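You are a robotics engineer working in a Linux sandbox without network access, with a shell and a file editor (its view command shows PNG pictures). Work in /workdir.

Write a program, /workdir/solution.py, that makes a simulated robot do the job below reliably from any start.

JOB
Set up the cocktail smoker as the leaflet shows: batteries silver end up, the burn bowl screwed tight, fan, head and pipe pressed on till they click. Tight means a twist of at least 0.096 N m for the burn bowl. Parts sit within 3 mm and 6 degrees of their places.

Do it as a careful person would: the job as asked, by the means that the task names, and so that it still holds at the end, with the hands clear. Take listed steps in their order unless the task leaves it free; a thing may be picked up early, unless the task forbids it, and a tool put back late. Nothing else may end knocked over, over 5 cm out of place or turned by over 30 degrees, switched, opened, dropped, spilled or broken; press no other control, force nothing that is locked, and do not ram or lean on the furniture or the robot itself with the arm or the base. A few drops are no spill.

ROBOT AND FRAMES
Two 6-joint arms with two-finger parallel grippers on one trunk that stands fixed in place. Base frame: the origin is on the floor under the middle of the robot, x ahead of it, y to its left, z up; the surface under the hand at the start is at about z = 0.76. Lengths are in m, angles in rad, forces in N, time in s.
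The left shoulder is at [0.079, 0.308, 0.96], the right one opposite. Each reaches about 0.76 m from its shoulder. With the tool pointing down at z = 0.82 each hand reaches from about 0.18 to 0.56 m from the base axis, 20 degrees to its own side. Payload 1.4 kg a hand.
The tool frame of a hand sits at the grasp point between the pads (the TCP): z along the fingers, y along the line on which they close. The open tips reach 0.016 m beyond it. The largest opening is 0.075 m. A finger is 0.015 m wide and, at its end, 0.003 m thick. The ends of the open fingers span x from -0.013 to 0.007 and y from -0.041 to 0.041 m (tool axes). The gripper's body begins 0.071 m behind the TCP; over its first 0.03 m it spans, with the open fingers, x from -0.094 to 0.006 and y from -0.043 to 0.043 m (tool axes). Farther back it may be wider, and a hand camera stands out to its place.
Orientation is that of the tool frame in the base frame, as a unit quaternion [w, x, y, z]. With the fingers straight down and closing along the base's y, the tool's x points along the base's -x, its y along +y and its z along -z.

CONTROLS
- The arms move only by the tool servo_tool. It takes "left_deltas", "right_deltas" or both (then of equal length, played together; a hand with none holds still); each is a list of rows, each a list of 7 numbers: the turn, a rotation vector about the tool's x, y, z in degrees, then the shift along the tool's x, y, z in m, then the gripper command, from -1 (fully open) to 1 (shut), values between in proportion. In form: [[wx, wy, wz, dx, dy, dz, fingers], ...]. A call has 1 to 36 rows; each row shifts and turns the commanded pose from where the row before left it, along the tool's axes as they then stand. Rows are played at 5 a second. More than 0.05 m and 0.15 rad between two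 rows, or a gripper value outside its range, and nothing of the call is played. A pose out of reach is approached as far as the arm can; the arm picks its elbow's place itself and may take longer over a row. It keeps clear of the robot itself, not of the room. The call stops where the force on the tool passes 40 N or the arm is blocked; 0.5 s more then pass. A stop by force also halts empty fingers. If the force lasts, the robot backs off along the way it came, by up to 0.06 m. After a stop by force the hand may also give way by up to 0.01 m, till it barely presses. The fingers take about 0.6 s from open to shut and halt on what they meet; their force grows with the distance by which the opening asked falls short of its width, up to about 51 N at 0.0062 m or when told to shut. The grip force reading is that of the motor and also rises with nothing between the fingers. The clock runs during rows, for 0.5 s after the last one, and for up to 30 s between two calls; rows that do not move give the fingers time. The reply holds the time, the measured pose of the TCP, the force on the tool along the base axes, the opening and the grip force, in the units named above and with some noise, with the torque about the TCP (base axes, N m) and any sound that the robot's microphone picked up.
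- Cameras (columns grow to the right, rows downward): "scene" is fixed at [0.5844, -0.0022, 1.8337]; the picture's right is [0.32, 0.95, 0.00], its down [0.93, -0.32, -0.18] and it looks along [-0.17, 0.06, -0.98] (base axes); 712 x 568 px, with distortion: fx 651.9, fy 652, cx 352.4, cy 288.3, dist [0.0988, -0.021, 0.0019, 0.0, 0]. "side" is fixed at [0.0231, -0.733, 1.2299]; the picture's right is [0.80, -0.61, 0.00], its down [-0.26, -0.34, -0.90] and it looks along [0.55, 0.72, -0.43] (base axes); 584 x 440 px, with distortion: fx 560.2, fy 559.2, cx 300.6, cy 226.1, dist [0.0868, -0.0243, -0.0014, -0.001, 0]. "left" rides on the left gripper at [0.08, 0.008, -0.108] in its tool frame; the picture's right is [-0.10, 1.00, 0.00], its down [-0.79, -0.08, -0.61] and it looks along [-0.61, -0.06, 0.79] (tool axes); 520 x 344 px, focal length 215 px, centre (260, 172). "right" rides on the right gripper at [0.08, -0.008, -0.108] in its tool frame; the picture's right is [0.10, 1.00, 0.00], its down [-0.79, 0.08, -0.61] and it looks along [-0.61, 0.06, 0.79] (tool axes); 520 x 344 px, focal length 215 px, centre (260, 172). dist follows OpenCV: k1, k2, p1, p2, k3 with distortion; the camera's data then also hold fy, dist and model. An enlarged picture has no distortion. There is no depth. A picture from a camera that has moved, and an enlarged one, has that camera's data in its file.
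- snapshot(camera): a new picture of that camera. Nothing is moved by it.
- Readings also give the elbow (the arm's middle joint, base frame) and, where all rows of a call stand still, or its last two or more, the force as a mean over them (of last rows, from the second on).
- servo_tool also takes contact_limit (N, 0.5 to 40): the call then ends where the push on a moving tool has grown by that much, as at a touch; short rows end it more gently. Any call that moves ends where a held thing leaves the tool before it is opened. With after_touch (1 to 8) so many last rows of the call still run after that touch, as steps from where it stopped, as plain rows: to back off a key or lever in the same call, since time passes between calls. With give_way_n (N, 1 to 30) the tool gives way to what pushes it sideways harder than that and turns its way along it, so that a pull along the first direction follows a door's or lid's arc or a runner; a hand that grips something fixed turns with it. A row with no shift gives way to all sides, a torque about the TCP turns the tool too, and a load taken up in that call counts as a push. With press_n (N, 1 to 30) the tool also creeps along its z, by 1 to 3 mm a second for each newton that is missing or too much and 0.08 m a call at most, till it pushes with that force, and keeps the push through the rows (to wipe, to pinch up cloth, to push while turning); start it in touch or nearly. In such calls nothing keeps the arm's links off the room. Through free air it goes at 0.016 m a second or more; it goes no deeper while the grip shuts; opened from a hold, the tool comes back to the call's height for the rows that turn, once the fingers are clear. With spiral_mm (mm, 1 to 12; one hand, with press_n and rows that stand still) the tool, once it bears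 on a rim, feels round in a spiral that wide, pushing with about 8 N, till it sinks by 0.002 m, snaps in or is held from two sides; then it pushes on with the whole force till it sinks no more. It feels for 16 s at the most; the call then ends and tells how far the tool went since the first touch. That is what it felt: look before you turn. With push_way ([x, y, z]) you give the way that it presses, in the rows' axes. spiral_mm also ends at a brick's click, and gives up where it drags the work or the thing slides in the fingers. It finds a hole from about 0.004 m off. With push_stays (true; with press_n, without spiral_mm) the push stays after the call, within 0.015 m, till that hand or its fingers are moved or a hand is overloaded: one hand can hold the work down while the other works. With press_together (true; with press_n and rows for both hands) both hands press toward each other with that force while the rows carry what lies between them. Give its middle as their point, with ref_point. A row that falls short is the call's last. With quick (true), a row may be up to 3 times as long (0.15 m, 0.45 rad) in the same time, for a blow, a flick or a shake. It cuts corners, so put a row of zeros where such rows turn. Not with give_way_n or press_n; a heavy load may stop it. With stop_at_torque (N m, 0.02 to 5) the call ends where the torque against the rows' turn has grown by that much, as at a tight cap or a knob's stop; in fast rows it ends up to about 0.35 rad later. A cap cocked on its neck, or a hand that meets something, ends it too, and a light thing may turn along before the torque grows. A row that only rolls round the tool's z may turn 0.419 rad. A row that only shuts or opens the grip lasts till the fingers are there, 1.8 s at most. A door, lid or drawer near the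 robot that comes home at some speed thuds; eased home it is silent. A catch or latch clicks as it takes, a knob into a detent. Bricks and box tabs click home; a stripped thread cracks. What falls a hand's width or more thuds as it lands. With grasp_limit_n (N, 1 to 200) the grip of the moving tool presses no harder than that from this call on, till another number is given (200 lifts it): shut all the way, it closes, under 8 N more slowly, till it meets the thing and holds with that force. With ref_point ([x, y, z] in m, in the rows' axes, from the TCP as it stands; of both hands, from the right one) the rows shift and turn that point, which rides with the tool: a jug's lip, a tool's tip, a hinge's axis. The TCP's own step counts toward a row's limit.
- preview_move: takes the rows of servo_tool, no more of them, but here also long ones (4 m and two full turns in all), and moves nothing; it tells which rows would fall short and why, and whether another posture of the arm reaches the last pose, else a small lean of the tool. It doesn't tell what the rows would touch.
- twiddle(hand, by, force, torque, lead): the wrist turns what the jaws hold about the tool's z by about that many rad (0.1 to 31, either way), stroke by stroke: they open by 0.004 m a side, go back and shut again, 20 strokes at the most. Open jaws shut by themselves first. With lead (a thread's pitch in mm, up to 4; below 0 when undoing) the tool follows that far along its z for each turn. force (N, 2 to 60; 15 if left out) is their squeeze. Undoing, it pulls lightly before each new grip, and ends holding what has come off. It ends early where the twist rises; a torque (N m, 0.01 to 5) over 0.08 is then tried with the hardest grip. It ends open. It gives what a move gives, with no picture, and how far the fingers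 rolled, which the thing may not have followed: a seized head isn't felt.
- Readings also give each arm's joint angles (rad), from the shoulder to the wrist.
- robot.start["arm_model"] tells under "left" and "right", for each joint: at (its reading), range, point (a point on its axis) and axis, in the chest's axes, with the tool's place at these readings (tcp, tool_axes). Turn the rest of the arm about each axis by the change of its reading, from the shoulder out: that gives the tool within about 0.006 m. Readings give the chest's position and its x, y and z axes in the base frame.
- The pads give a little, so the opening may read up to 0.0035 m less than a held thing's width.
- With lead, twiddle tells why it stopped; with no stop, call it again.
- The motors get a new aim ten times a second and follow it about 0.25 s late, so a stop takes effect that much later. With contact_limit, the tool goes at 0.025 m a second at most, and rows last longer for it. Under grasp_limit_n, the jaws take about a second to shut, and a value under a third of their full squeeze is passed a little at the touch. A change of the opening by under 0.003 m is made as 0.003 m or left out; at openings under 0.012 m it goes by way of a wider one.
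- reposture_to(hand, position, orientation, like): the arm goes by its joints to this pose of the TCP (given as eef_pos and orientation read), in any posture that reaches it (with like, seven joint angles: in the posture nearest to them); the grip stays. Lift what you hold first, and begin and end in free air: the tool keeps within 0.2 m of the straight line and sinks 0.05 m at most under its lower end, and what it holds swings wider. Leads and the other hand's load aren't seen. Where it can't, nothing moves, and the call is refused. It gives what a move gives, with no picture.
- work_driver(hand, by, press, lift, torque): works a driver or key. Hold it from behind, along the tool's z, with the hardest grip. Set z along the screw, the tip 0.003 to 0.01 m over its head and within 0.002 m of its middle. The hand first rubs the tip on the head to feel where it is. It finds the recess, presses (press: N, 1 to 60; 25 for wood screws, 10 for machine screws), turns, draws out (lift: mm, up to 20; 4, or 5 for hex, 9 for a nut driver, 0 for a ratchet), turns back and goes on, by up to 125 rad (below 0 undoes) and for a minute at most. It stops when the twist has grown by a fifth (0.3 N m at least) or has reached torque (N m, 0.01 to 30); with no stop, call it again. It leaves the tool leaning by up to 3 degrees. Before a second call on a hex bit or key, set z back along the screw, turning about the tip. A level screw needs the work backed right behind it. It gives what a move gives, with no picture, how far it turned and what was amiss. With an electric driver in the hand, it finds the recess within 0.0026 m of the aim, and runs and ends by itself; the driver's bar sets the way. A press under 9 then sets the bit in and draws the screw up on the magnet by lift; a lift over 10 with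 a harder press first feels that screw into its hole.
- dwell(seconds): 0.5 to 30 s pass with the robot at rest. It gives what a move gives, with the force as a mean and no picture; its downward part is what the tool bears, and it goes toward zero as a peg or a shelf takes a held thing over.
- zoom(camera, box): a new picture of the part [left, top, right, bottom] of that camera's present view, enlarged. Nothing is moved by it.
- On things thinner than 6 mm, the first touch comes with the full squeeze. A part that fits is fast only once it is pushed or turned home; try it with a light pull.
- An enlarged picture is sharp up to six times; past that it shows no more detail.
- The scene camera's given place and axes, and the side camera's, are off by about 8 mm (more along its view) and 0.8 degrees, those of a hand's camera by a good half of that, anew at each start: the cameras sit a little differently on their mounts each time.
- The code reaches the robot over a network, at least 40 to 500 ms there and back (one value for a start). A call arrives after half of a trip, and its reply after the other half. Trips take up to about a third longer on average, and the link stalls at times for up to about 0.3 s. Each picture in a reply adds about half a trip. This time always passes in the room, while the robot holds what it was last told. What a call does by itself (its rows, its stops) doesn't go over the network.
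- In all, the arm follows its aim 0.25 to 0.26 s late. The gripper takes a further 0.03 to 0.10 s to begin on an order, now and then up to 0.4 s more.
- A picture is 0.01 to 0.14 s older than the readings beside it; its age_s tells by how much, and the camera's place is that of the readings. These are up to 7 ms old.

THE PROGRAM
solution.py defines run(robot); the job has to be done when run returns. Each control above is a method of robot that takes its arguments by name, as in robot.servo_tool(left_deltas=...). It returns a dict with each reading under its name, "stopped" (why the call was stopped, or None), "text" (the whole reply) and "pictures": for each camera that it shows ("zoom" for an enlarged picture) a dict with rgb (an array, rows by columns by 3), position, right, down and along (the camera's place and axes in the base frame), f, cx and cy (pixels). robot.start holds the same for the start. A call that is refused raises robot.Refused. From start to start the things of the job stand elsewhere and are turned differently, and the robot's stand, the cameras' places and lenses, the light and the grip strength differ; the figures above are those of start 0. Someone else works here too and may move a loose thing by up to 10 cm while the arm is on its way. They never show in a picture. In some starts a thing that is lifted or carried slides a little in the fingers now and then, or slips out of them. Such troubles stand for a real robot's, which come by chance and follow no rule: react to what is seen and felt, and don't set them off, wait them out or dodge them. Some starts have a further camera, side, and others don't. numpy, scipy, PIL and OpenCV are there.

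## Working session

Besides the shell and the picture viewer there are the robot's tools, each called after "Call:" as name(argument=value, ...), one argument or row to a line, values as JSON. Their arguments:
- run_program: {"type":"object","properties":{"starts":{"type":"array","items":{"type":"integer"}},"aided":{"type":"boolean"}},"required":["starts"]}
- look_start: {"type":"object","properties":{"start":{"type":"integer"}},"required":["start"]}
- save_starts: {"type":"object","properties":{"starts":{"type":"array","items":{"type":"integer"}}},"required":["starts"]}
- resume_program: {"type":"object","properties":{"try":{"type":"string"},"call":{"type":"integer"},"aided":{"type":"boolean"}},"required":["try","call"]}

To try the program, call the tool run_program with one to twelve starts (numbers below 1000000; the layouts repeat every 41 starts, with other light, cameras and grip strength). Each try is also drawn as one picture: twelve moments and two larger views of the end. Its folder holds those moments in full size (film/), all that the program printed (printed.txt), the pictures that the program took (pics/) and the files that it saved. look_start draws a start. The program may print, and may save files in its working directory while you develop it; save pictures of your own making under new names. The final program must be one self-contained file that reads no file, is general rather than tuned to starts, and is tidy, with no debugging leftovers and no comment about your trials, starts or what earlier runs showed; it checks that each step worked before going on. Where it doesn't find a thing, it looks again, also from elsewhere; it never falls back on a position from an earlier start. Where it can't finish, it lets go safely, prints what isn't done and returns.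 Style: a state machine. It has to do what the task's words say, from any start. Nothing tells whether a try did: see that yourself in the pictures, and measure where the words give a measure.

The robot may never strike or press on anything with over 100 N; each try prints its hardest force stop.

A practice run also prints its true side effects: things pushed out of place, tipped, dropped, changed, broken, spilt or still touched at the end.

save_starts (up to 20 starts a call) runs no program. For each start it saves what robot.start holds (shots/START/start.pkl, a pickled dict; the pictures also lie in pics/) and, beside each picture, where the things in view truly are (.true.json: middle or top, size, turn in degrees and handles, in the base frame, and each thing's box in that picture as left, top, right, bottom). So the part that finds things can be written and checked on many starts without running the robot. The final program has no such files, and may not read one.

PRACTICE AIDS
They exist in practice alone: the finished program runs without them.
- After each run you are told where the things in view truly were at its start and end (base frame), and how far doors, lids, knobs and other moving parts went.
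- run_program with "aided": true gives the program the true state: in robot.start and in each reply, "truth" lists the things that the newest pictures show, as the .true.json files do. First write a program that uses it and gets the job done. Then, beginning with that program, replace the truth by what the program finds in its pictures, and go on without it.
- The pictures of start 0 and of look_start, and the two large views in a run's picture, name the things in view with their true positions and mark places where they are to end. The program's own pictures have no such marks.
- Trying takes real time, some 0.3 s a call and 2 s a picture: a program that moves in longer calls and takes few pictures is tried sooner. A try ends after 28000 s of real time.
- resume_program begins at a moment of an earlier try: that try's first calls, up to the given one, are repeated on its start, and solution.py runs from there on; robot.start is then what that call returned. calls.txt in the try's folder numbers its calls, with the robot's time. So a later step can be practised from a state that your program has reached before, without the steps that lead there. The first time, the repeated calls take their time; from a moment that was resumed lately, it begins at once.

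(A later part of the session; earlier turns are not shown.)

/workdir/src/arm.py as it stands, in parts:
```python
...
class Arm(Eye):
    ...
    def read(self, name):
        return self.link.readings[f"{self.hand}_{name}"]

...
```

```bash
cd /workdir && cat > tmp/p2.py <<'E'
import glob,re,numpy as np,sys
part=sys.argv[1]
for d in sorted(glob.glob('runs/0[45][0-9]_start*')):
    if d<'runs/'+sys.argv[2]: continue
    try: s=open(d+'/log.txt').read()
    except: continue
    for m in re.finditer(r"== insert \['%s'\](.*?)== (\w+)(.*?)=="%part,s,re.S):
        pl=re.findall(r"play \[(\S+) (\S+) (\S+) deg \| (\S+) (\S+) (\S+) mm\] F \[(.*?)\]",m[1])
        p2=re.findall(r"play \[(\S+) (\S+) (\S+) deg \| (\S+) (\S+) (\S+) mm\] F \[(.*?)\]",m[3])
        print(d[5:],' > '.join('%s %s %s|%s %s %s Fz%s'%(*x[:6],x[6].split()[-1]) for x in pl),m[2],*['%s %s %s|%s %s %s'%x[:6] for x in p2[:1]])
E
python tmp/p2.py pipe 049
```

```text
049_start103 0.1 -0.0 -0.2|0.5 -0.2 9.3 Fz0.9 > -0.1 0.2 0.2|-2.1 1.2 1.5 Fz0.7 press -0.0 -0.3 0.2|1.4 0.2 -0.2
049_start104 -1.3 -0.1 -0.3|-0.1 -3.2 0.4 Fz0.2 > -0.2 -0.0 -0.2|2.5 -2.0 0.9 Fz0. press -0.2 -0.3 -0.8|5.2 -2.2 -1.0
049_start105 -1.3 0.6 -0.5|0.2 -3.5 2.4 Fz0.53 > -0.8 0.3 -0.2|0.0 -2.3 1.4 Fz0.2 press -0.4 -0.1 -0.6|4.1 -2.8 -0.9
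049_start106 0.3 0.1 0.1|0.0 0.8 11.8 Fz2.91 > 1.5 0.1 -0.1|1.7 6.1 10.0 Fz2.7 press 1.2 -0.5 -1.4|7.2 5.7 4.8
049_start106 -0.5 0.7 -0.5|-1.1 -2.6 3.0 Fz0.54 > -0.0 0.6 0.2|-3.1 -0.5 2.2 Fz2.5 press -0.1 -0.2 0.1|0.9 -0.3 -0.4
049_start107 -0.0 -0.4 -0.5|0.2 1.1 11.4 Fz2.26 > -0.1 -0.0 -0.3|2.3 -0.2 1.1 Fz1.3 press -0.4 -0.4 -0.5|5.0 -1.7 -1.2
049_start65 -0.4 0.0 -0.6|0.5 -0.5 12.3 Fz2.47 > 1.2 -0.1 0.4|1.9 1.1 13.1 Fz3.8 press 1.2 -0.5 0.1|5.1 0.4 10.5
049_start66 -0.2 0.0 -0.3|-0.2 -0.2 12.9 Fz2.43 > 0.9 0.1 0.0|1.8 1.1 12.3 Fz3.1 press 0.1 -0.2 -0.2|4.8 -1.8 -1.3
049_start67 -0.3 0.3 -0.1|0.5 -0.7 11.9 Fz2.53 > -0.0 0.2 -0.0|0.3 0.7 3.7 Fz0.7 press -0.2 -0.3 -0.4|4.1 -0.9 -0.8
049_start68 -1.2 -0.4 -0.1|0.5 -1.4 12.6 Fz2.02 > 0.2 -0.3 -0.1|3.2 0.3 5.1 Fz0.1 press -0.0 -0.5 -0.6|6.1 -1.2 -0.5
049_start69 -1.5 0.2 -0.7|0.2 -2.9 2.2 Fz-0.52 > -0.2 0.2 -0.1|1.8 -1.7 1.7 Fz2.4 press 0.0 -0.0 -0.2|4.3 -1.7 -0.4
049_start70 -1.0 0.1 -0.5|0.7 -2.9 4.4 Fz0.73 > -0.4 0.0 -0.4|0.7 -0.9 0.8 Fz1.6 press -0.6 -0.1 -0.9|3.9 -2.5 -0.4
051_start123 -0.4 -0.3 -0.2|0.8 -1.6 11.4 Fz0.56 > 0.1 -0.1 -0.1|-0.1 0.2 4.2 Fz-0.3 press -0.3 -0.2 -0.6|4.0 -1.8 -1.0
051_start124 -0.1 -0.1 -0.2|0.6 0.0 11.9 Fz1.44 > 0.1 -0.2 -0.0|1.1 0.9 6.9 Fz1.4 press -0.2 -0.3 -0.7|4.8 -1.2 -0.3
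051_start125 -1.0 -0.1 -0.2|1.9 -2.0 5.4 Fz-0.26 > -0.5 -0.2 -0.1|1.5 -0.5 2.6 Fz1.1 press -0.4 -0.5 -0.4|4.5 -2.3 0.8
051_start126 0.6 0.3 -0.3|-0.5 0.9 12.5 Fz3.46 > 1.3 0.1 -0.3|1.3 5.1 12.6 Fz2.2 press 0.2 -0.1 -0.1|3.3 3.7 0.3
051_start128 -0.1 0.2 0.0|-0.2 -0.5 11.4 Fz0.47 > 0.0 0.0 0.3|-2.5 0.2 1.8 Fz0.4 press -0.2 -0.4 -0.2|1.4 -1.6 -0.4
051_start130 -1.2 0.3 -0.5|0.1 -3.1 3.3 Fz0.49 > -0.6 -0.0 -0.3|0.7 -1.8 0.7 Fz0.3 press -0.4 -0.2 -0.7|3.3 -2.5 -0.6
051_start133 -0.5 0.1 0.2|-0.3 0.2 13.2 Fz2.45 > 1.6 0.0 -0.0|3.4 5.4 9.9 Fz3.5 press 0.8 -0.1 -0.8|7.1 2.4 0.5
051_start134 -1.5 -0.1 -0.4|0.4 -1.9 3.5 Fz0.06 > -0.7 0.1 -0.5|2.4 -2.2 2.9 Fz-0.2 press -0.5 -0.2 -0.6|4.6 -3.2 -0.1
052_start127 -0.8 0.2 -0.1|0.5 -1.9 6.3 Fz-0.4 > -0.0 -0.1 0.0|-0.1 -0.6 2.9 Fz-0.1 press -0.4 -0.5 -0.5|3.8 -2.6 0.2
052_start129 -1.6 0.2 -0.4|0.5 -3.7 1.9 Fz-0.05 > -0.5 -0.2 -0.7|2.3 -2.9 1.6 Fz-0.5 press -0.7 -0.3 -0.9|4.7 -3.9 -0.2
052_start131 -0.6 0.3 -0.3|-0.4 -1.6 2.2 Fz0.66 > -0.1 0.2 -0.0|-0.3 -0.3 1.8 Fz-0.5 press -0.1 -0.0 -0.2|1.2 -1.5 0.2
052_start132 -0.1 0.2 -0.1|-0.3 0.4 11.8 Fz4.06 > 1.3 -0.4 0.3|0.7 4.1 11.9 Fz3.5 press -0.2 -0.3 -0.6|3.6 -0.4 -1.7
052_start135 -0.4 -0.2 -0.0|0.2 -1.2 8.4 Fz1.18 > 0.1 0.3 -0.0|0.2 -0.3 5.6 Fz1.4 press -0.2 0.1 -0.4|2.6 -1.6 0.1
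052_start136 -0.7 0.2 -0.2|-0.3 -1.5 5.2 Fz0.91 > -0.2 -0.2 -0.2|1.6 -1.7 1.7 Fz-0.8 press -0.2 -0.2 -0.4|3.3 -2.7 -0.0
052_start137 0.4 0.2 -0.2|0.1 1.7 13.3 Fz4.3 > 1.3 0.0 -0.1|0.6 4.5 13.2 Fz3.7 press -0.0 -0.5 -0.4|4.8 0.1 -0.6
052_start138 0.1 0.2 0.1|0.8 1.0 13.9 Fz1.97 > 2.0 -0.3 0.8|1.4 6.4 14.0 Fz4.7 press 2.1 -0.7 0.3|5.5 5.8 10.8
052_start138 -3.5 0.0 -1.9|1.2 -8.0 14.8 Fz0.18 > -6.3 0.2 -3.4|1.5 -13.2 17.5 Fz-1.3 align
052_start138 0.3 1.0 -0.2|0.4 -0.2 10.8 Fz1.4 > -0.1 0.5 0.3|-1.3 0.7 1.6 Fz1.3 press -0.3 -0.2 -0.1|2.3 -0.9 -0.8
052_start139 -1.1 0.7 -0.7|0.2 -4.1 0.9 Fz0.28 > -0.3 0.4 -0.3|0.1 -1.6 1.0 Fz1.3 press -0.1 -0.2 -0.5|3.7 -1.9 -0.9
052_start140 0.0 0.4 -0.1|0.0 -0.8 10.2 Fz2.21 > 0.8 0.3 0.2|-1.9 2.5 9.7 Fz1.6 press 0.7 0.2 -0.7|2.7 1.7 7.1
052_start141 -1.3 0.1 -0.2|-0.5 -3.0 2.4 Fz0. > -0.5 -0.3 -0.3|1.7 -3.0 1.4 Fz0.6 press -0.5 -0.4 -0.5|3.7 -4.3 0.1
052_start142 -1.4 -0.1 -0.2|1.1 -3.0 1.2 Fz0.3 > -0.5 0.1 -0.5|2.9 -2.0 2.2 Fz0.3 press -0.4 -0.1 -0.9|4.7 -2.6 0.3
```

```bash
cd /workdir && sed -n 1,175p src/things.py
```

```text
# ---------------------------------------------------------------- the things; origins lie in the middle of the foot

UNIT_X, UNIT_TOP, RING_X, DECK, MOTOR_X, MOTOR_TOP = 82, 73.7, -62, 18.6, 94, 80.5
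CELL_X, CELL_Y, SOCKET_X, STUD_X, LID = 62.6, 10.2, -24.5, 18, 29.3
RACK_TOP, LEG_X, BAR_Z, SHORT_LEG, BEND, TUBE = 14, 60.2, 75.5, 29.6, 18.2, 4.8


def board_shape():
    s = Shape()
    s.plate(135, 72, 18, DECK, 3, (30, 16, 4))
    s.rim(oblong(38.1, 27.2, 2.5, (18, 13, 0)), (UNIT_X, 0, DECK), (0, 90), "both", GREY)
    s.uprights(UNIT_X, 38.1, 27.2, np.linspace(DECK + 3, UNIT_TOP - 3, 16), GREY, 2)
    s.prism(corners((-37.6, 37.6), (-26.8, 26.8), [0]), (UNIT_X, 0), 0, UNIT_TOP - 0.4)
    for r, out, count in ((51.1, 0, 60), (25.5, 180, 40)):
        s.rim(circle(r, count), (RING_X, 0, DECK), (out, 90), "both", GREY)
        s.rim(circle(r, count), (RING_X, 0, 25.1), (out, 90), "outline", GREY, 3.5)
    return s


def works_shape():
    """What shows of the motor unit's top until the head is on."""
    s = Shape()
    s.rim(oblong(38.1, 27.2, 2.5, (18, 13, 0)), (UNIT_X, 0, UNIT_TOP), (0, 90), "outline", GREY, 2)
    s.rim(oblong(31.8, 20.2, 1, (18, 13, 0)), (UNIT_X, 0, 79.5), (20, 90), "outline", GREY)
    for xs, ys in (((-33, 33), (19.5, 22)), ((-33, 33), (-22, -19.5)), ((30.5, 33), (-22, 22)), ((-33, -30.5), (-22, 22))):
        s.prism(corners(xs, ys, [0]), (UNIT_X, 0), 70, 78.8)
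    s.rim(circle(9.1, 28), (MOTOR_X, 0, MOTOR_TOP), (0, 90), "any")
    s.lathe(MOTOR_X, 2.47, np.linspace(82, 89, 5))
    s.prism(circle(2.5, 8)[0], (MOTOR_X, 0), 70, 90.5)
    for y in (CELL_Y, -CELL_Y):
        s.rim(circle(9.6, 20), (CELL_X, y, 76.4), (0, 90), "any", (1, 1, 1))
    return s


def rack_shape():
    s = Shape()
    s.plate(79.3, 25.6, 8, RACK_TOP, 1.7, (24, 8, 2))
    s.socket(-52, 11.8, RACK_TOP, 27.6)
    s.socket(0, 11.8, RACK_TOP, 27.6)
    return s


def stand_shape():
    """The pipe's holder, in the pipe's axes."""
    s = Shape()
    s.plate(86, 28, 8, RACK_TOP, 1.7, (24, 8, 2))
    s.socket(60.3, 9.8, RACK_TOP, 34)
    s.socket(-60.3, 9.8, RACK_TOP, 62)
    return s


def battery_shape():
    s = Shape()
    s.lathe(0, 7.1, np.linspace(2, 32, 18), BLUE)
    s.lathe(0, 7.1, np.linspace(34.5, 47, 8))
    s.rim(circle(7.1, 24), (0, 0, 33.4), (-5, 5), "both", WARM)
    s.rim(circle(7.1, 24), (0, 0, 48.2), (0, 90), "any", fillet=0.1)
    s.rim(circle(7.1, 24), (0, 0, 0), (0, -90), "outline", BLUE, 0.3)
    s.rim(circle(2.4, 10), (0, 0, 50.1), (0, 90), "outline", fillet=0.3)
    s.prism(circle(7.1, 16)[0], (0, 0), 0, 48.2)
    return s


def pellet_shape():
    s = Shape()
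    s.lathe(0, 7.55, np.linspace(2, 28, 16))
    s.rim(circle(7.55, 28), (0, 0, 29.7), (0, 90), "outline", fillet=1.3)
    s.rim(circle(7.55, 28), (0, 0, 0), (0, -90), "outline", fillet=1.3)
    s.prism(circle(7.2, 16)[0], (0, 0), 0.5, 29.5)
    return s


def fan_shape():
    s = Shape()
    s.rim(circle(16, 44), (0, 0, 0), (0, -90), "outline", WARM, 0.3)
    s.rim(circle(16, 44), (0, 0, 2), (0, 90), "outline", WARM, 0.3)
    s.rim(circle(5, 22), (0, 0, 13.8), (0, 90), "outline", LIGHT, 0.5)
    s.prism(circle(16, 20)[0], (0, 0), 0, 2)
    s.prism(circle(4.7, 10)[0], (0, 0), 0, 13.5)
    turns = np.array([rz(k * np.pi / 5) for k in range(10)])

    def all_round(points):
        return np.vstack([np.broadcast_to(points, (4, 3)) @ R.T for R in turns])

    for side in (1, -1):
        top, end = corners(np.linspace(7.5, 15, 4), [0.69 * side], [12.8]), corners([16.1], [0.69 * side], (3.5, 6, 9, 11.5))
        s.crease(all_round(top), all_round([0, side, 0]), UP, "any", LIGHT)
        s.crease(all_round(end), all_round([1, 0, 0]), all_round([0, side, 0]), "outline")
    for R in turns:
        s.prism(corners((0, 16.1), (-0.69, 0.69), [0]) @ R.T, (0, 0), 0, 12.8)
    return s


def head_shape():
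    s = Shape()
    s.rim(oblong(38, 27, 1, (20, 14, 0)), (0, 0, 0), (0, -90), "outline", GREY)
    s.rim(oblong(34.6, 23.6, 1, (20, 14, 0)), (0, 0, 0), (-180, -90), "any")
    s.uprights(0, 38, 27, np.linspace(2, 23, 8), GREY)
    s.rim(oblong(36.9, 26.1, 3, (20, 14, 0)), (0, 0, LID), (0, 90), "outline", GREY, 3.3)
    s.solid(np.vstack([corners((-38, 38), (-27, 27), (0, 24)), corners((-34, 34), (-23, 23), [LID - 0.3])]))
    s.boss(SOCKET_X, 9, LID, 44.8, WARM)
    s.lathe(STUD_X, 4.8, np.linspace(LID + 1, 35.5, 4), GOLD)
    s.rim(circle(4.05, 16), (STUD_X, 0, 38.1), (30, 90), "outline", GOLD)
    s.rim(circle(4.8, 16), (STUD_X, 0, LID), (0, 90), "both", GOLD)
    s.prism(circle(4.2, 12)[0], (STUD_X, 0), LID, 38.1)
    return s


def bowl_shape():
    s = Shape()
    s.lathe(0, 13.45, np.linspace(13, 25, 12), GOLD)
    s.lathe(0, np.linspace(10.1, 11.2, 6), np.linspace(1, 10.5, 6), GOLD)
    s.rim(circle(13.45, 36), (0, 0, 26.1), (0, 90), "outline", GOLD)
    s.rim(circle(13.45, 18), (0, 0, 26.1), (0, 90), "both")
    s.rim(circle(13.45, 36), (0, 0, 11.8), (0, -60), "any")
    s.rim(circle(11.2, 36), (0, 0, 10.1), (-6, -60), "both")
    s.rim(circle(10.05, 28), (0, 0, 0), (0, -90), "outline", GOLD)
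    s.rim(circle(10.05, 20), (0, 0, 0), (0, -90), "both")
    s.rim(circle(4.9, 20), (0, 0, 0), (-180, -90), "outline")
    s.rim(circle(11.1, 32), (0, 0, 26.1), (135, 90), "any")
    s.prism(circle(13.45, 18)[0], (0, 0), 11.8, 26.1)
    s.prism(circle(10, 14)[0], (0, 0), 0, 11.8)
    return s


def pipe_shape():
    s = Shape()
    a = np.linspace(0, np.pi / 2, 7)
    bend = [LEG_X, 0, BAR_Z] + BEND * np.c_[np.cos(a) - 1, 0 * a, np.sin(a) - 1]
    s.tube(np.vstack([[LEG_X, 0, 0], bend, bend[::-1] * [-1, 1, 1], [-LEG_X, 0, SHORT_LEG]]), TUBE, 80, WARM)
    for x, z in ((LEG_X, 0), (-LEG_X, SHORT_LEG)):
        s.rim(circle(TUBE, 20), (x, 0, z), (0, -90), "outline", WARM, 1.0)
    return s


def glass_shape():
    s = Shape()
    s.rim(circle(29.1, 48), (0, 0, 64), (0, 90), "inner", SHADE)
    s.rim(circle(27, 48), (0, 0, 64), (180, 90), "inner", SHADE)
    s.lathe(0, np.linspace(25.6, 28.9, 16), np.linspace(3, 61, 16), slope=-0.058)
    s.rim(circle(25.4, 30), (0, 0, 0), (-4, -90), "outline")
    s.rim(circle(25.4, 40), (0, 0, 0), (-4, -90), "both")
    s.rim(circle(25.9, 40), (0, 0, 8), (-4, -90), "both")
    s.solid(np.vstack([circle(25.4, 16)[0], circle(29.1, 16)[0] + 64 * UP]), clear=True)
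    return s


def ice_shape():
    s = Shape()
    s.ball(20 * UP, 20, 48)
    return s


def mould_shape():
    s = Shape()
    s.rim(circle(22, 40), (0, 0, 9.8), (0, 90), "outline", BLUE)
    s.rim(circle(22, 40), (0, 0, 9.8), (0, 90), "both")
    s.rim(circle(22, 40), (0, 0, 0), (0, -90), "outline", BLUE)
    s.lathe(0, 22, np.linspace(1, 9, 4), BLUE)
    s.prism(circle(22, 20)[0], (0, 0), 0, 9.8)
    return s


def dome_shape():
    s = Shape()
    a = np.linspace(0.08, 1.25, 12)
    r, z = 54.8 * np.cos(a), 65.5 + 47 * np.sin(a)
    s.lathe(0, 54.8, np.linspace(3, 65, 14))
    s.lathe(0, r, z, slope=np.arctan2(54.8 * np.sin(a), 47 * np.cos(a)))
    s.rim(circle(54.8, 40), (0, 0, 0), (0, -90), "outline")
    s.boss(0, 12, 110, 130, WARM)
    s.rim(circle(7.2, 20), (0, 0, 130), (135, 90), "any")
    s.solid(np.vstack([circle(55, 16)[0]] + [circle(u, 16)[0] + v * UP for u, v in zip(r[::3], z[::3])]), clear=True)
```

```bash
cd /workdir && awk '/== approach \[.dome.\]/{f=1} /== approach \[.pipe.\]/{f=0} f' runs/052_start140/log.txt | cut -c1-190 | head -70; ls runs/052_start140 | head -80; cat tmp/v.py
```

```text
== approach ['dome'] t 1284.3 real 2745 call 701
  plan ('left', '3.3', '(0 35)', '(-21 35)') None
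  locate dome 0.81 94 moved [0.5 0.3 0.0 deg | 2.0 5.7 -1.1 mm] 1
  locate dome 0.81 104 moved [0.6 0.2 0.0 deg | -1.1 0.8 -0.1 mm] 1
== grasp ['dome'] t 1296.5 real 2758 call 705
  settle True [-0.59  0.8  -1.18]
  grip (0, 45) 23.4 42.0
== carry ['dome'] t 1308.8 real 2776 call 710
== align ['dome'] t 1315.8 real 2795 call 711
  set board [549.14  31.71 762.63] -90.5
  locate dome 0.66 180 moved [0.5 1.3 1.9 deg | -3.9 6.7 -4.7 mm] goal [-0.5 1.6 70.9 deg | -2.7 -2.9 78.0 mm] 2
  settle True [0.07 0.5  0.08]
  locate dome 0.71 179 moved [-0.5 -1.2 -0.7 deg | 2.9 -3.2 1.0 mm] goal [0.4 -1.2 70.1 deg | 3.5 1.7 14.5 mm] 2
  settle True [0.14 0.3  0.48]
  locate dome 0.69 180 moved [-0.2 -0.2 -0.0 deg | 0.0 -0.7 -0.2 mm] goal [0.0 -0.3 70.4 deg | 0.3 -0.1 13.7 mm] 2
== insert ['dome'] t 1341.7 real 2869 call 734
    play [-0.2 -0.0 70.4 deg | -0.4 -0.5 -2.5 mm] F [-1.    0.65 -0.87] M [-0.01, -0.04, -0.06] w 23.4
== release ['dome'] t 1348.0 real 2880 call 735
  grip (32, 200) 32.4 0.1
== check ['dome'] t 1351.9 real 2887 call 737
  grip (75.0,) 75.0 0.1
  locate dome 0.57 211 moved [0.1 -0.2 -0.0 deg | -2.4 -0.3 -1.2 mm] goal [0.1 -0.2 -0.0 deg | -2.4 -0.3 -1.2 mm] 2
calls.txt
ck_0.pkl
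ck_106.pkl
ck_136.pkl
ck_142.pkl
ck_151.pkl
ck_160.pkl
ck_187.pkl
ck_193.pkl
ck_202.pkl
ck_212.pkl
ck_238.pkl
ck_244.pkl
ck_253.pkl
ck_264.pkl
ck_284.pkl
ck_294.pkl
ck_303.pkl
ck_315.pkl
ck_324.pkl
ck_333.pkl
ck_334.pkl
ck_375.pkl
ck_387.pkl
ck_399.pkl
ck_543.pkl
ck_552.pkl
ck_566.pkl
ck_593.pkl
ck_597.pkl
ck_606.pkl
ck_617.pkl
ck_64.pkl
ck_646.pkl
ck_655.pkl
ck_666.pkl
ck_692.pkl
ck_701.pkl
ck_710.pkl
ck_737.pkl
ck_746.pkl
ck_756.pkl
ck_770.pkl
ck_798.pkl
ck_807.pkl
ck_816.pkl
ck_93.pkl
film.png
log.txt
printed.txt
solution.py
trace.txt
exec(open('/workdir/tools/env.py').read())
run,pat=sys.argv[1:3];sel=eval(sys.argv[3]) if len(sys.argv)>3 else slice(None)
es=[e for e in load(run) if pat in e['tag']]
es=[es[i] for i in sel] if isinstance(sel,(list,tuple)) else es[sel]
show(es,cols=int(sys.argv[4]) if len(sys.argv)>4 else 3,size=int(sys.argv[5]) if len(sys.argv)>5 else 440)
```

```bash
cd /workdir && cat > tmp/p3.py <<'E'
import glob,re,numpy as np
for d in sorted(glob.glob('runs/0[345][0-9]_start*')):
    if d<'runs/042': continue
    try: s=open(d+'/log.txt').read()
    except: continue
    n=re.findall(r"== check \['dome'\].*?locate dome (\S+) (\d+).*?goal \[(.*?) deg \| (.*?) mm\] (\d)",s,re.S)
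    a=re.findall(r"locate dome (\S+)[^\n]*goal \[([^\n]*?) deg \| ([^\n]*?) mm\] \d\n== insert \['dome'\](.*?)==",s,re.S)
    if not n or not a: continue
    pl=re.findall(r"play \[(\S+) (\S+) (\S+) deg \| (\S+) (\S+) (\S+) mm\] F \[(.*?)\]",a[-1][3])
    print(d[5:].replace('start',''),'align',a[-1][0],a[-1][1].rsplit(' ',1)[0],'|',a[-1][2],' ins',' > '.join('%s %s|%s %s %s'%(*x[:2],*x[3:6]) for x in pl),' check',n[-1][0],n[-1][2].rsplit(' ',1)[0],'|',n[-1][3],n[-1][4])
E
python tmp/p3.py
```

```text
042_51 align 0.69 -0.0 -0.1 | -0.2 0.5 14.0  ins -0.4 -0.0|-0.7 -0.5 -0.2  check 0.73 -0.3 -0.3 | -0.8 -0.6 0.1 2
042_58 align 0.66 -0.1 0.2 | 0.2 0.4 12.9  ins -0.2 0.5|-1.0 -0.4 -0.9  check 0.70 -0.6 -0.7 | 0.5 -1.5 -0.3 2
042_60 align 0.59 0.5 0.5 | -0.7 0.2 13.0  ins 0.6 0.6|-2.3 0.0 1.2  check 0.69 -1.5 -0.4 | -0.4 -0.3 0.3 2
042_82 align 0.68 -0.3 0.1 | 0.3 -0.7 12.9  ins -0.5 0.3|0.5 -0.6 -0.4  check 0.72 -0.4 -0.2 | -1.0 -0.7 -0.1 2
042_83 align 0.69 -0.4 0.2 | 0.0 -0.7 9.1  ins -0.4 0.5|-0.3 -1.9 0.4  check 0.72 -1.3 -0.3 | 0.1 -1.5 0.3 2
042_84 align 0.67 -0.0 -0.2 | 0.2 0.2 13.4  ins -0.4 0.0|-0.0 -0.2 -1.0  check 0.65 0.0 -0.4 | -0.5 0.1 -0.1 2
042_85 align 0.72 0.2 0.0 | -0.6 0.8 13.2  ins 0.1 0.2|-2.0 0.5 0.2  check 0.72 -1.3 -0.1 | 0.5 -2.1 0.0 2
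042_86 align 0.75 -0.1 -0.1 | 0.4 0.1 14.8  ins 0.0 0.2|-1.0 0.7 1.1  check 0.71 -0.9 0.7 | -0.8 -1.4 0.1 2
042_87 align 0.67 -0.0 -0.1 | 0.3 0.3 13.3  ins 0.1 -0.1|-0.5 1.8 -1.6  check 0.66 0.5 -0.9 | 0.7 0.0 -0.6 2
042_88 align 0.68 -0.4 -0.1 | 0.9 -0.4 13.2  ins -0.7 0.1|0.8 -1.3 -0.2  check 0.74 -1.1 -0.8 | 0.7 -2.0 0.3 2
042_89 align 0.69 -0.1 0.1 | -0.0 -0.1 13.4  ins 0.2 0.1|-0.9 1.9 0.0  check 0.67 -0.5 0.2 | -0.5 -1.9 1.2 2
043_100 align 0.66 0.1 0.2 | -0.6 0.5 12.6  ins 0.2 0.3|-0.8 0.8 -0.7  check 0.71 -0.6 -0.1 | -0.5 -1.2 -0.3 2
043_101 align 0.66 0.2 0.2 | -0.2 -0.6 13.0  ins 0.3 0.0|0.6 -0.5 0.8  check 0.72 -1.2 -0.2 | 0.3 -1.2 0.1 2
043_90 align 0.66 0.4 0.3 | -0.5 0.8 14.6  ins 0.1 0.5|-2.0 -1.2 0.4  check 0.74 -0.8 0.0 | -1.8 -0.9 0.1 2
043_91 align 0.68 0.1 -0.1 | 0.9 0.2 14.0  ins 0.2 -0.1|0.4 0.4 0.6  check 0.70 0.1 0.3 | -0.4 0.8 0.6 2
043_92 align 0.65 0.0 0.1 | 0.0 -0.8 13.9  ins 0.3 -0.0|-0.6 1.5 0.1  check 0.68 -0.3 0.1 | 0.1 -2.2 0.9 2
043_93 align 0.70 -0.2 0.2 | -0.5 -0.7 12.7  ins -0.3 0.3|-1.1 -1.2 -0.3  check 0.71 0.0 -0.3 | -0.7 -0.5 -0.3 2
043_94 align 0.68 0.0 -0.4 | 0.4 0.9 13.8  ins 0.1 -0.5|0.9 1.7 0.4  check 0.64 -0.5 -0.2 | 0.4 -0.3 0.8 2
043_95 align 0.74 -0.1 0.2 | -0.3 -0.6 12.2  ins -0.1 0.3|-1.0 0.1 -1.3  check 0.73 -0.4 -0.5 | -0.6 -1.0 -0.4 2
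043_96 align 0.73 0.2 -0.1 | -0.2 0.8 14.4  ins -0.1 0.2|-0.6 0.3 -1.1  check 0.74 -0.0 -0.4 | -0.6 0.6 -0.4 2
043_97 align 0.62 -0.2 -0.3 | 0.5 0.3 13.6  ins -0.4 -0.5|1.6 0.8 0.6  check 0.65 -0.2 0.9 | -1.9 2.7 1.1 2
043_98 align 0.68 -0.1 -0.1 | -0.0 0.4 12.5  ins -0.0 0.2|-1.3 -0.8 1.0  check 0.71 -0.4 -0.1 | -0.8 -1.3 0.7 2
043_99 align 0.71 0.3 0.2 | -0.5 0.3 12.6  ins 0.1 0.4|-1.2 -1.1 -1.7  check 0.70 -0.2 -0.4 | -0.7 -1.0 -0.5 2
045_63 align 0.61 -6.7 8.8 | -0.6 -0.7 14.1  ins -5.9 7.4|0.6 2.0 7.0  check 0.61 0.1 -0.2 | 0.4 -0.1 0.2 1
045_64 align 0.65 -0.0 0.1 | -0.2 -0.6 13.4  ins 0.1 0.3|-1.0 -1.0 1.0  check 0.69 -0.5 -0.3 | 0.6 -1.6 1.1 2
049_103 align 0.71 -0.2 -0.1 | 0.2 -0.1 14.6  ins -0.2 -0.1|0.2 -0.2 -0.4  check 0.76 -0.3 -0.4 | 0.2 -0.5 -0.3 2
049_104 align 0.59 0.6 -0.1 | 0.4 0.5 12.9  ins 0.5 0.1|-1.7 -0.3 0.1  check 0.69 -0.9 -0.9 | 0.6 -1.7 0.3 2
049_105 align 0.69 0.1 -0.3 | -0.1 1.0 14.0  ins -0.0 0.2|-0.3 0.5 1.3  check 0.74 -0.8 -0.4 | -0.3 -1.5 0.7 2
049_106 align 0.69 0.0 0.2 | -0.2 0.2 12.4  ins -0.0 0.5|-1.0 -1.7 -0.5  check 0.68 0.1 -0.3 | -1.1 -0.7 -0.2 2
049_107 align 0.69 -0.0 -0.4 | 0.6 0.0 14.4  ins -0.3 -0.2|0.7 -1.9 -0.8  check 0.70 -0.5 -0.2 | -0.5 -1.1 -0.1 2
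049_65 align 0.65 0.1 0.1 | -0.2 -0.2 14.6  ins 0.1 0.0|-0.9 -0.6 1.0  check 0.70 -1.3 -0.3 | 1.6 -1.3 -0.1 2
049_67 align 0.66 0.1 0.0 | 0.0 -0.5 15.1  ins 0.3 -0.0|-0.5 2.0 -1.5  check 0.70 -0.2 -0.2 | -0.4 -1.3 0.3 2
049_68 align 0.66 -0.4 -0.2 | 0.4 -0.7 14.7  ins -0.6 -0.2|0.0 -1.2 -0.7  check 0.67 -0.1 -0.2 | -0.4 -1.4 -0.5 2
049_70 align 0.65 0.1 -0.0 | -0.3 0.3 13.5  ins 0.3 -0.1|-1.3 0.7 1.3  check 0.73 -0.9 0.7 | -0.9 -1.4 -0.0 2
051_124 align 0.69 0.0 -0.1 | 0.3 0.2 12.9  ins -0.0 -0.0|-0.2 0.3 -0.9  check 0.67 -0.2 -0.5 | 0.7 -0.1 -0.7 2
051_125 align 0.74 0.1 -0.1 | -0.7 0.7 14.6  ins 0.1 -0.3|-0.4 2.2 -0.6  check 0.74 -0.1 -0.2 | -0.2 -1.1 -0.2 2
051_126 align 0.68 0.0 0.1 | -0.6 0.2 13.1  ins -0.3 0.4|-0.8 -1.2 -1.1  check 0.68 -1.2 -0.2 | 0.3 -1.8 -0.2 2
051_128 align 0.69 -0.0 -0.0 | -0.8 0.2 13.2  ins -0.1 0.1|-1.5 0.9 -1.2  check 0.71 0.1 -0.5 | -0.3 -1.4 -0.5 2
051_130 align 0.72 0.2 -0.1 | 0.0 0.3 14.6  ins 0.5 0.2|-1.0 1.8 -1.4  check 0.77 -0.2 0.0 | -0.4 -1.5 0.2 2
051_133 align 0.65 -0.2 -0.0 | -0.3 0.3 13.5  ins -0.3 0.2|-1.2 -0.8 -1.5  check 0.64 -0.1 -0.2 | -0.9 -0.3 -1.6 2
051_134 align 0.67 -0.0 -0.0 | -0.3 0.2 14.4  ins 0.4 0.0|-1.5 0.9 0.9  check 0.70 -1.2 0.5 | -0.6 -1.2 -0.1 2
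052_127 align 0.69 -0.2 -0.0 | 0.6 0.3 14.0  ins 0.1 0.2|-1.4 1.8 -0.9  check 0.72 -0.5 -0.0 | -0.4 -1.7 0.3 2
052_129 align 0.73 -0.0 -0.3 | 0.4 0.1 15.0  ins 0.2 -0.3|-0.7 1.0 1.1  check 0.73 -1.0 0.7 | -0.7 -1.4 0.1 2
052_131 align 0.67 -0.2 0.3 | -0.1 -0.9 12.9  ins -0.2 0.4|-0.9 -0.1 0.7  check 0.70 0.0 0.8 | -2.0 1.8 0.5 2
052_132 align 0.68 0.0 -0.0 | -0.2 -0.1 12.5  ins 0.3 0.6|-1.5 -1.3 -0.9  check 0.67 -0.2 -0.7 | -0.2 -1.0 -0.5 2
052_135 align 0.68 0.1 0.0 | -0.2 -0.3 13.8  ins 0.2 0.2|-1.3 0.8 0.8  check 0.71 0.1 0.5 | -0.4 -0.6 0.8 2
052_136 align 0.69 -0.1 -0.1 | 0.2 0.3 14.2  ins 0.2 -0.1|-1.2 1.0 1.2  check 0.69 -1.6 -0.3 | 0.1 -1.4 -0.0 2
052_137 align 0.68 -0.1 0.1 | 0.5 -0.0 13.2  ins 0.2 0.0|-0.6 0.4 0.7  check 0.70 -1.3 -0.2 | 1.5 -2.7 0.3 2
052_138 align 0.67 -0.1 -0.1 | 0.3 -0.4 13.5  ins -0.3 0.1|-0.1 -1.2 1.2  check 0.67 -0.6 -0.4 | 1.8 -1.7 1.0 2
052_139 align 0.68 0.1 0.2 | -0.8 0.3 13.7  ins 0.4 0.1|-0.9 2.1 0.9  check 0.68 -0.2 0.6 | -1.3 0.0 0.8 2
052_140 align 0.69 0.0 -0.3 | 0.3 -0.1 13.7  ins -0.2 -0.0|-0.4 -0.5 -2.5  check 0.57 0.1 -0.2 | -2.4 -0.3 -1.2 2
052_141 align 0.70 0.1 0.0 | 0.3 -0.5 13.8  ins 0.2 0.3|-0.6 -1.1 -0.4  check 0.74 -0.4 0.0 | -0.8 -1.1 0.4 2
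052_142 align 0.61 -0.1 0.1 | 0.1 -0.2 13.1  ins -0.2 0.3|-0.1 -1.6 0.9  check 0.65 -1.3 0.1 | 0.9 -1.8 0.4 2
```

```bash
cd /workdir && ls -la runs/052_start140 | grep -v ck_; df -h /workdir | tail -1; free -m; tail -22 runs/052_start140/trace.txt | cut -c1-260; grep -n " insert \| release \| check " runs/052_start140/trace.txt | tail -14 | cut -c1-260
```

```text
total 2440
drwxr-xr-x   2 agent agent    4096 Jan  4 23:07 .
drwxr-xr-x 175 agent agent    4096 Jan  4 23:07 ..
-rw-r--r--   1 agent agent   16628 Jan  1  1970 calls.txt
-rw-r--r--   1 agent agent 1495677 Jan  1  1970 film.png
-rw-r--r--   1 agent agent   31727 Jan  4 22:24 log.txt
-rw-r--r--   1 agent agent      53 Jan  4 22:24 printed.txt
-rw-r--r--   1 agent agent  121432 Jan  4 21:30 solution.py
-rw-r--r--   1 agent agent   66678 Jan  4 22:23 trace.txt
/dev/vda        252G  2.8G   79G   4% /
               total        used        free      shared  buff/cache   available
Mem:            3983         255        3789          13         125        3728
Swap:              0           0           0
769 hand_over right 3 part  lag [ 1. -2. -6. -1. -0. -1.] way [0 0 0 0 0 0] sag [-2. -2. -3.  3.  1. -2.] F [-1.6, 0.6, -0.9] M [0.0, 0.0, 0.0] w 24.0
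770 hand_over right 9 part  lag [ -2.  13. -13.   9.  -5.  -3.] way [-1  1 -1  1 -1 -1] sag [-2. -2. -3.  3.  1. -2.] F [-2.2, -0.5, -1.2] M [-0.01, -0.03, 0.02] w 24.0
771 carry right 12 part  lag [  0. -12.  -4.  -1.  -5.  -1.] way [-1 -1 -1  1 -1 -1] sag [-2. -2. -3.  3.  1. -2.] F [1.3, -0.5, 0.3] M [-0.03, 0.06, -0.05] w 75.0
772 carry left 18 part [-1.0 0.1 -0.1 deg | -2.7 -1.7 37.8 mm] lag [ -4.   6.  15. -23.   7.  -5.] way [-1  1  1 -1  1  1] sag [ -4. -10.   6.   2. -11.  -6.] F [-1.2, 0.4, -0.3] M [0.0, 0.03, -0.04] w 9.0
781 align left 5 part [-1.3 0.0 -0.1 deg | -1.8 -3.3 22.6 mm] lag [  4.   7.  19. -35.   9. -22.] way [ 1  1  1 -1  1 -1] sag [ -4. -10.   6.   2. -11.  -6.] F [0.2, -1.0, 0.3] M [-0.01, 0.04, -0.02] w 9.0
782 align left 11 part [-1.2 -0.0 -0.2 deg | -1.8 -2.8 21.6 mm] lag [  5.   7.  14. -26.  10. -19.] way [ 1  1  1 -1  1 -1] sag [ -4. -10.   6.   2. -11.  -6.] F [0.3, 0.6, 0.1] M [-0.01, 0.01, 0.02] w 9.0
783 align left 11 part [-0.8 0.5 -0.1 deg | -2.0 -2.9 21.4 mm] lag [  5.   6.  12. -28.   8. -20.] way [ 1  1  1 -1  1 -1] sag [ -0.  -8.   7.  -8.  -0. -14.] F [-1.0, 0.2, -0.6] M [-0.05, 0.02, -0.02] w 9.0
784 align left 11 part [-0.2 0.2 -0.3 deg | 0.2 -0.3 23.5 mm] lag [  4.   5.  10. -22.  11. -15.] way [ 1  1  1 -1  1 -1] sag [ -0.  -8.   6. -19.   2. -15.] F [0.8, -0.5, -0.2] M [-0.01, 0.01, 0.0] w 9.0
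790 align left 11 part [0.2 -0.0 0.1 deg | -0.1 0.7 25.5 mm] lag [  5.   5.  15. -23.   6. -18.] way [ 1  1  1 -1  1 -1] sag [ -0.  -8.   5. -19.   3. -14.] F [0.6, -0.9, 0.7] M [0.0, 0.03, -0.03] w 9.0
791 align left 11 part [-0.0 0.1 -0.1 deg | -0.2 0.4 24.8 mm] lag [  5.   5.  15. -25.   9. -16.] way [ 1  1  1 -1  1 -1] sag [ -0.  -9.   6. -19.   2. -14.] F [-0.6, 0.2, 0.0] M [-0.02, 0.03, 0.0] w 9.0
797 insert left 10 part [0.0 0.4 -0.1 deg | 0.0 -0.8 10.2 mm] lag [  3.  20.  16.   2. -10.  -6.] way [ 1  1  1 -1  1 -1] sag [ -0.  -9.   7. -20.   3. -13.] F [0.3, 0.4, 1.9] M [0.03, 0.02, 0.01] w 9.0
798 insert left 6 part [0.8 0.3 0.2 deg | -1.9 2.5 9.7 mm] lag [ -3.  17.  21. -31. -12.   2.] way [-1  1  1 -1 -1  1] sag [ -0.  -9.   7. -20.   3. -13.] F [-1.1, 0.7, 1.6] M [0.09, 0.13, -0.08] w 9.0
799 press left 6 part [0.7 0.2 -0.7 deg | 2.7 1.7 7.1 mm] lag [  0.  39.  35.  11. -59.  22.] way [-1  1  1 -1 -1  1] sag [ -0.  -9.   7. -20.   3. -13.] F [-1.0, 1.5, 4.7] M [0.28, 0.04, -0.04] w 9.0
800 press left 6 part [0.5 0.9 -2.4 deg | 5.7 2.7 2.8 mm] lag [  8.  59.  41.  64. -96.  65.] way [-1  1  1 -1 -1  1] sag [ -0.  -9.   7. -20.   3. -13.] F [0.3, 1.9, 7.3] M [0.48, 0.0, -0.12] w 9.0
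801 press left 6 part [-0.1 -1.0 -1.1 deg | 5.9 0.5 -5.0 mm] lag [  21.   80.   52.   96. -148.   35.] way [-1  1  1 -1 -1  1] sag [ -0.  -9.   7. -20.   3. -13.] F [-1.1, 5.3, 11.7] M [-0.08, 0.08, -0.16] w 8.7
802 press left 6 part [-0.2 -1.3 -1.1 deg | 6.8 -0.1 -7.0 mm] lag [  30.  105.   64.  133. -201.   45.] way [-1  1  1 -1 -1  1] sag [ -0.  -9.   7. -20.   3. -13.] F [-0.8, 6.4, 14.6] M [-0.11, 0.04, -0.15] w 8.7
803 press left 6 part [-0.5 -1.9 -0.3 deg | 6.3 -2.2 -10.6 mm] lag [  39.  130.   76.  161. -260.   38.] way [-1  1  1 -1 -1  1] sag [ -0.  -9.   7. -20.   3. -13.] F [-4.5, 9.9, 19.9] M [-0.33, -0.01, -0.13] w 9.0
804 press left 7 part [0.6 -1.7 1.2 deg | -1.0 2.8 -2.5 mm] lag [  3.   4.   3.   4.  -5. -33.] way [-1  1  1 -1 -1  1] sag [ -0.  -9.   7. -20.   3. -13.] F [-2.8, 1.6, 0.6] M [-0.31, -0.08, -0.01] w 9.0
805 press left 4 part [0.7 -2.1 1.6 deg | -2.1 3.4 -1.5 mm] lag [ -2. -24.  -2. -11.  -4. -15.] way [-1 -1 -1  1 -1  1] sag [ -0.  -9.   7. -20.   3. -13.] F [-0.5, -0.2, -2.6] M [-0.03, -0.09, 0.06] w 9.0
806 release left 3 part  lag [ -4. -12.   8.  -6.  -6.  -6.] way [0 0 0 0 0 0] sag [ -4. -10.   6.   2. -11.  -6.] F [0.0, -0.8, -1.6] M [-0.02, -0.05, 0.01] w 18.0
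807 release left 7 part  lag [  2. -21.  21.  -8.  -1.  -6.] way [ 1 -1  1  1  1  1] sag [ -4. -10.   6.   2. -11.  -6.] F [1.9, -2.0, 0.1] M [-0.03, 0.02, 0.02] w 18.0
808 check left 3 part  lag [  3. -15.  10.  -7.   1.  -9.] way [ 1 -1  1  1  1  1] sag [ -4. -10.   6.   2. -11.  -6.] F [1.7, -1.6, -1.1] M [0.03, -0.01, -0.01] w 75.0
320:689 insert left 7 part [-0.7 -0.1 58.2 deg | -0.6 0.6 1.1 mm] lag [ -3.  14.  -3.  -2.   3. -12.] way [-1  1  1 -1  1 -1] sag [  1.   1. -11.   2.  -1.  -9.] F [0.3, 0.9, -0.1] M [0.0, 0.03, -0.02] w 38.7
321:690 release left 3 part  lag [-0.  4. -9.  0.  3. -9.] way [0 0 0 0 0 0] sag [  1.   2. -12.   2.  -0. -10.] F [-0.2, -1.1, 0.1] M [-0.01, 0.06, -0.01] w 42.9
322:691 release left 3 part  lag [ -1.   2.  -3.  -3.   3. -10.] way [0 0 0 0 0 0] sag [  1.   2. -12.   2.  -0. -10.] F [-0.5, 0.3, 0.0] M [0.0, -0.01, 0.01] w 30.9
323:692 release left 8 part  lag [ -1. -19.  -1.  -3.  -1.  -9.] way [ 0 -1 -1  1  0  0] sag [  1.   2. -12.   2.  -0. -10.] F [0.0, -0.8, -1.0] M [-0.01, -0.04, -0.01] w 30.9
324:693 check left 3 part  lag [ -1. -19.   7. -11.  -1.  -9.] way [ 0 -1 -1  1  0  0] sag [  1.   2. -12.   2.  -0. -10.] F [0.4, -0.2, -0.7] M [0.02, 0.02, 0.0] w 74.7
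338:735 insert left 10 part [-0.2 -0.0 70.4 deg | -0.4 -0.5 -2.5 mm] lag [-3. 12.  5. -4. -6. -7.] way [-1  1  1 -1 -1  1] sag [  1.  -9. -15. -12.   1. -10.] F [-0.4, 0.2, -0.8] M [-0.01, -0.04, -0.06] w 23.4
339:736 release left 3 part  lag [  0.   3.  -6.  -1.  -2. -10.] way [0 0 0 0 0 0] sag [  1.   2. -14.   4.  -1.  -9.] F [0.1, -0.5, 0.4] M [-0.02, 0.0, -0.02] w 32.4
340:737 release left 7 part  lag [ -0. -12. -12.   9.  -1.  -8.] way [ 0 -1 -1  1  0  0] sag [  1.   2. -14.   4.  -1.  -9.] F [0.1, -0.7, -1.6] M [-0.03, -0.02, -0.05] w 32.4
341:738 check left 3 part  lag [  0. -12. -12.  10.   2.  -8.] way [ 0 -1 -1  1  0  0] sag [  1.   2. -14.   4.  -1.  -9.] F [0.9, 0.6, -0.7] M [-0.03, 0.01, 0.0] w 75.0
369:797 insert left 10 part [0.0 0.4 -0.1 deg | 0.0 -0.8 10.2 mm] lag [  3.  20.  16.   2. -10.  -6.] way [ 1  1  1 -1  1 -1] sag [ -0.  -9.   7. -20.   3. -13.] F [0.3, 0.4, 1.9] M [0.03, 0.02, 0.01] w 9.0
370:798 insert left 6 part [0.8 0.3 0.2 deg | -1.9 2.5 9.7 mm] lag [ -3.  17.  21. -31. -12.   2.] way [-1  1  1 -1 -1  1] sag [ -0.  -9.   7. -20.   3. -13.] F [-1.1, 0.7, 1.6] M [0.09, 0.13, -0.08] w 9.0
378:806 release left 3 part  lag [ -4. -12.   8.  -6.  -6.  -6.] way [0 0 0 0 0 0] sag [ -4. -10.   6.   2. -11.  -6.] F [0.0, -0.8, -1.6] M [-0.02, -0.05, 0.01] w 18.0
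379:807 release left 7 part  lag [  2. -21.  21.  -8.  -1.  -6.] way [ 1 -1  1  1  1  1] sag [ -4. -10.   6.   2. -11.  -6.] F [1.9, -2.0, 0.1] M [-0.03, 0.02, 0.02] w 18.0
380:808 check left 3 part  lag [  3. -15.  10.  -7.   1.  -9.] way [ 1 -1  1  1  1  1] sag [ -4. -10.   6.   2. -11.  -6.] F [1.7, -1.6, -1.1] M [0.03, -0.01, -0.01] w 75.0
```

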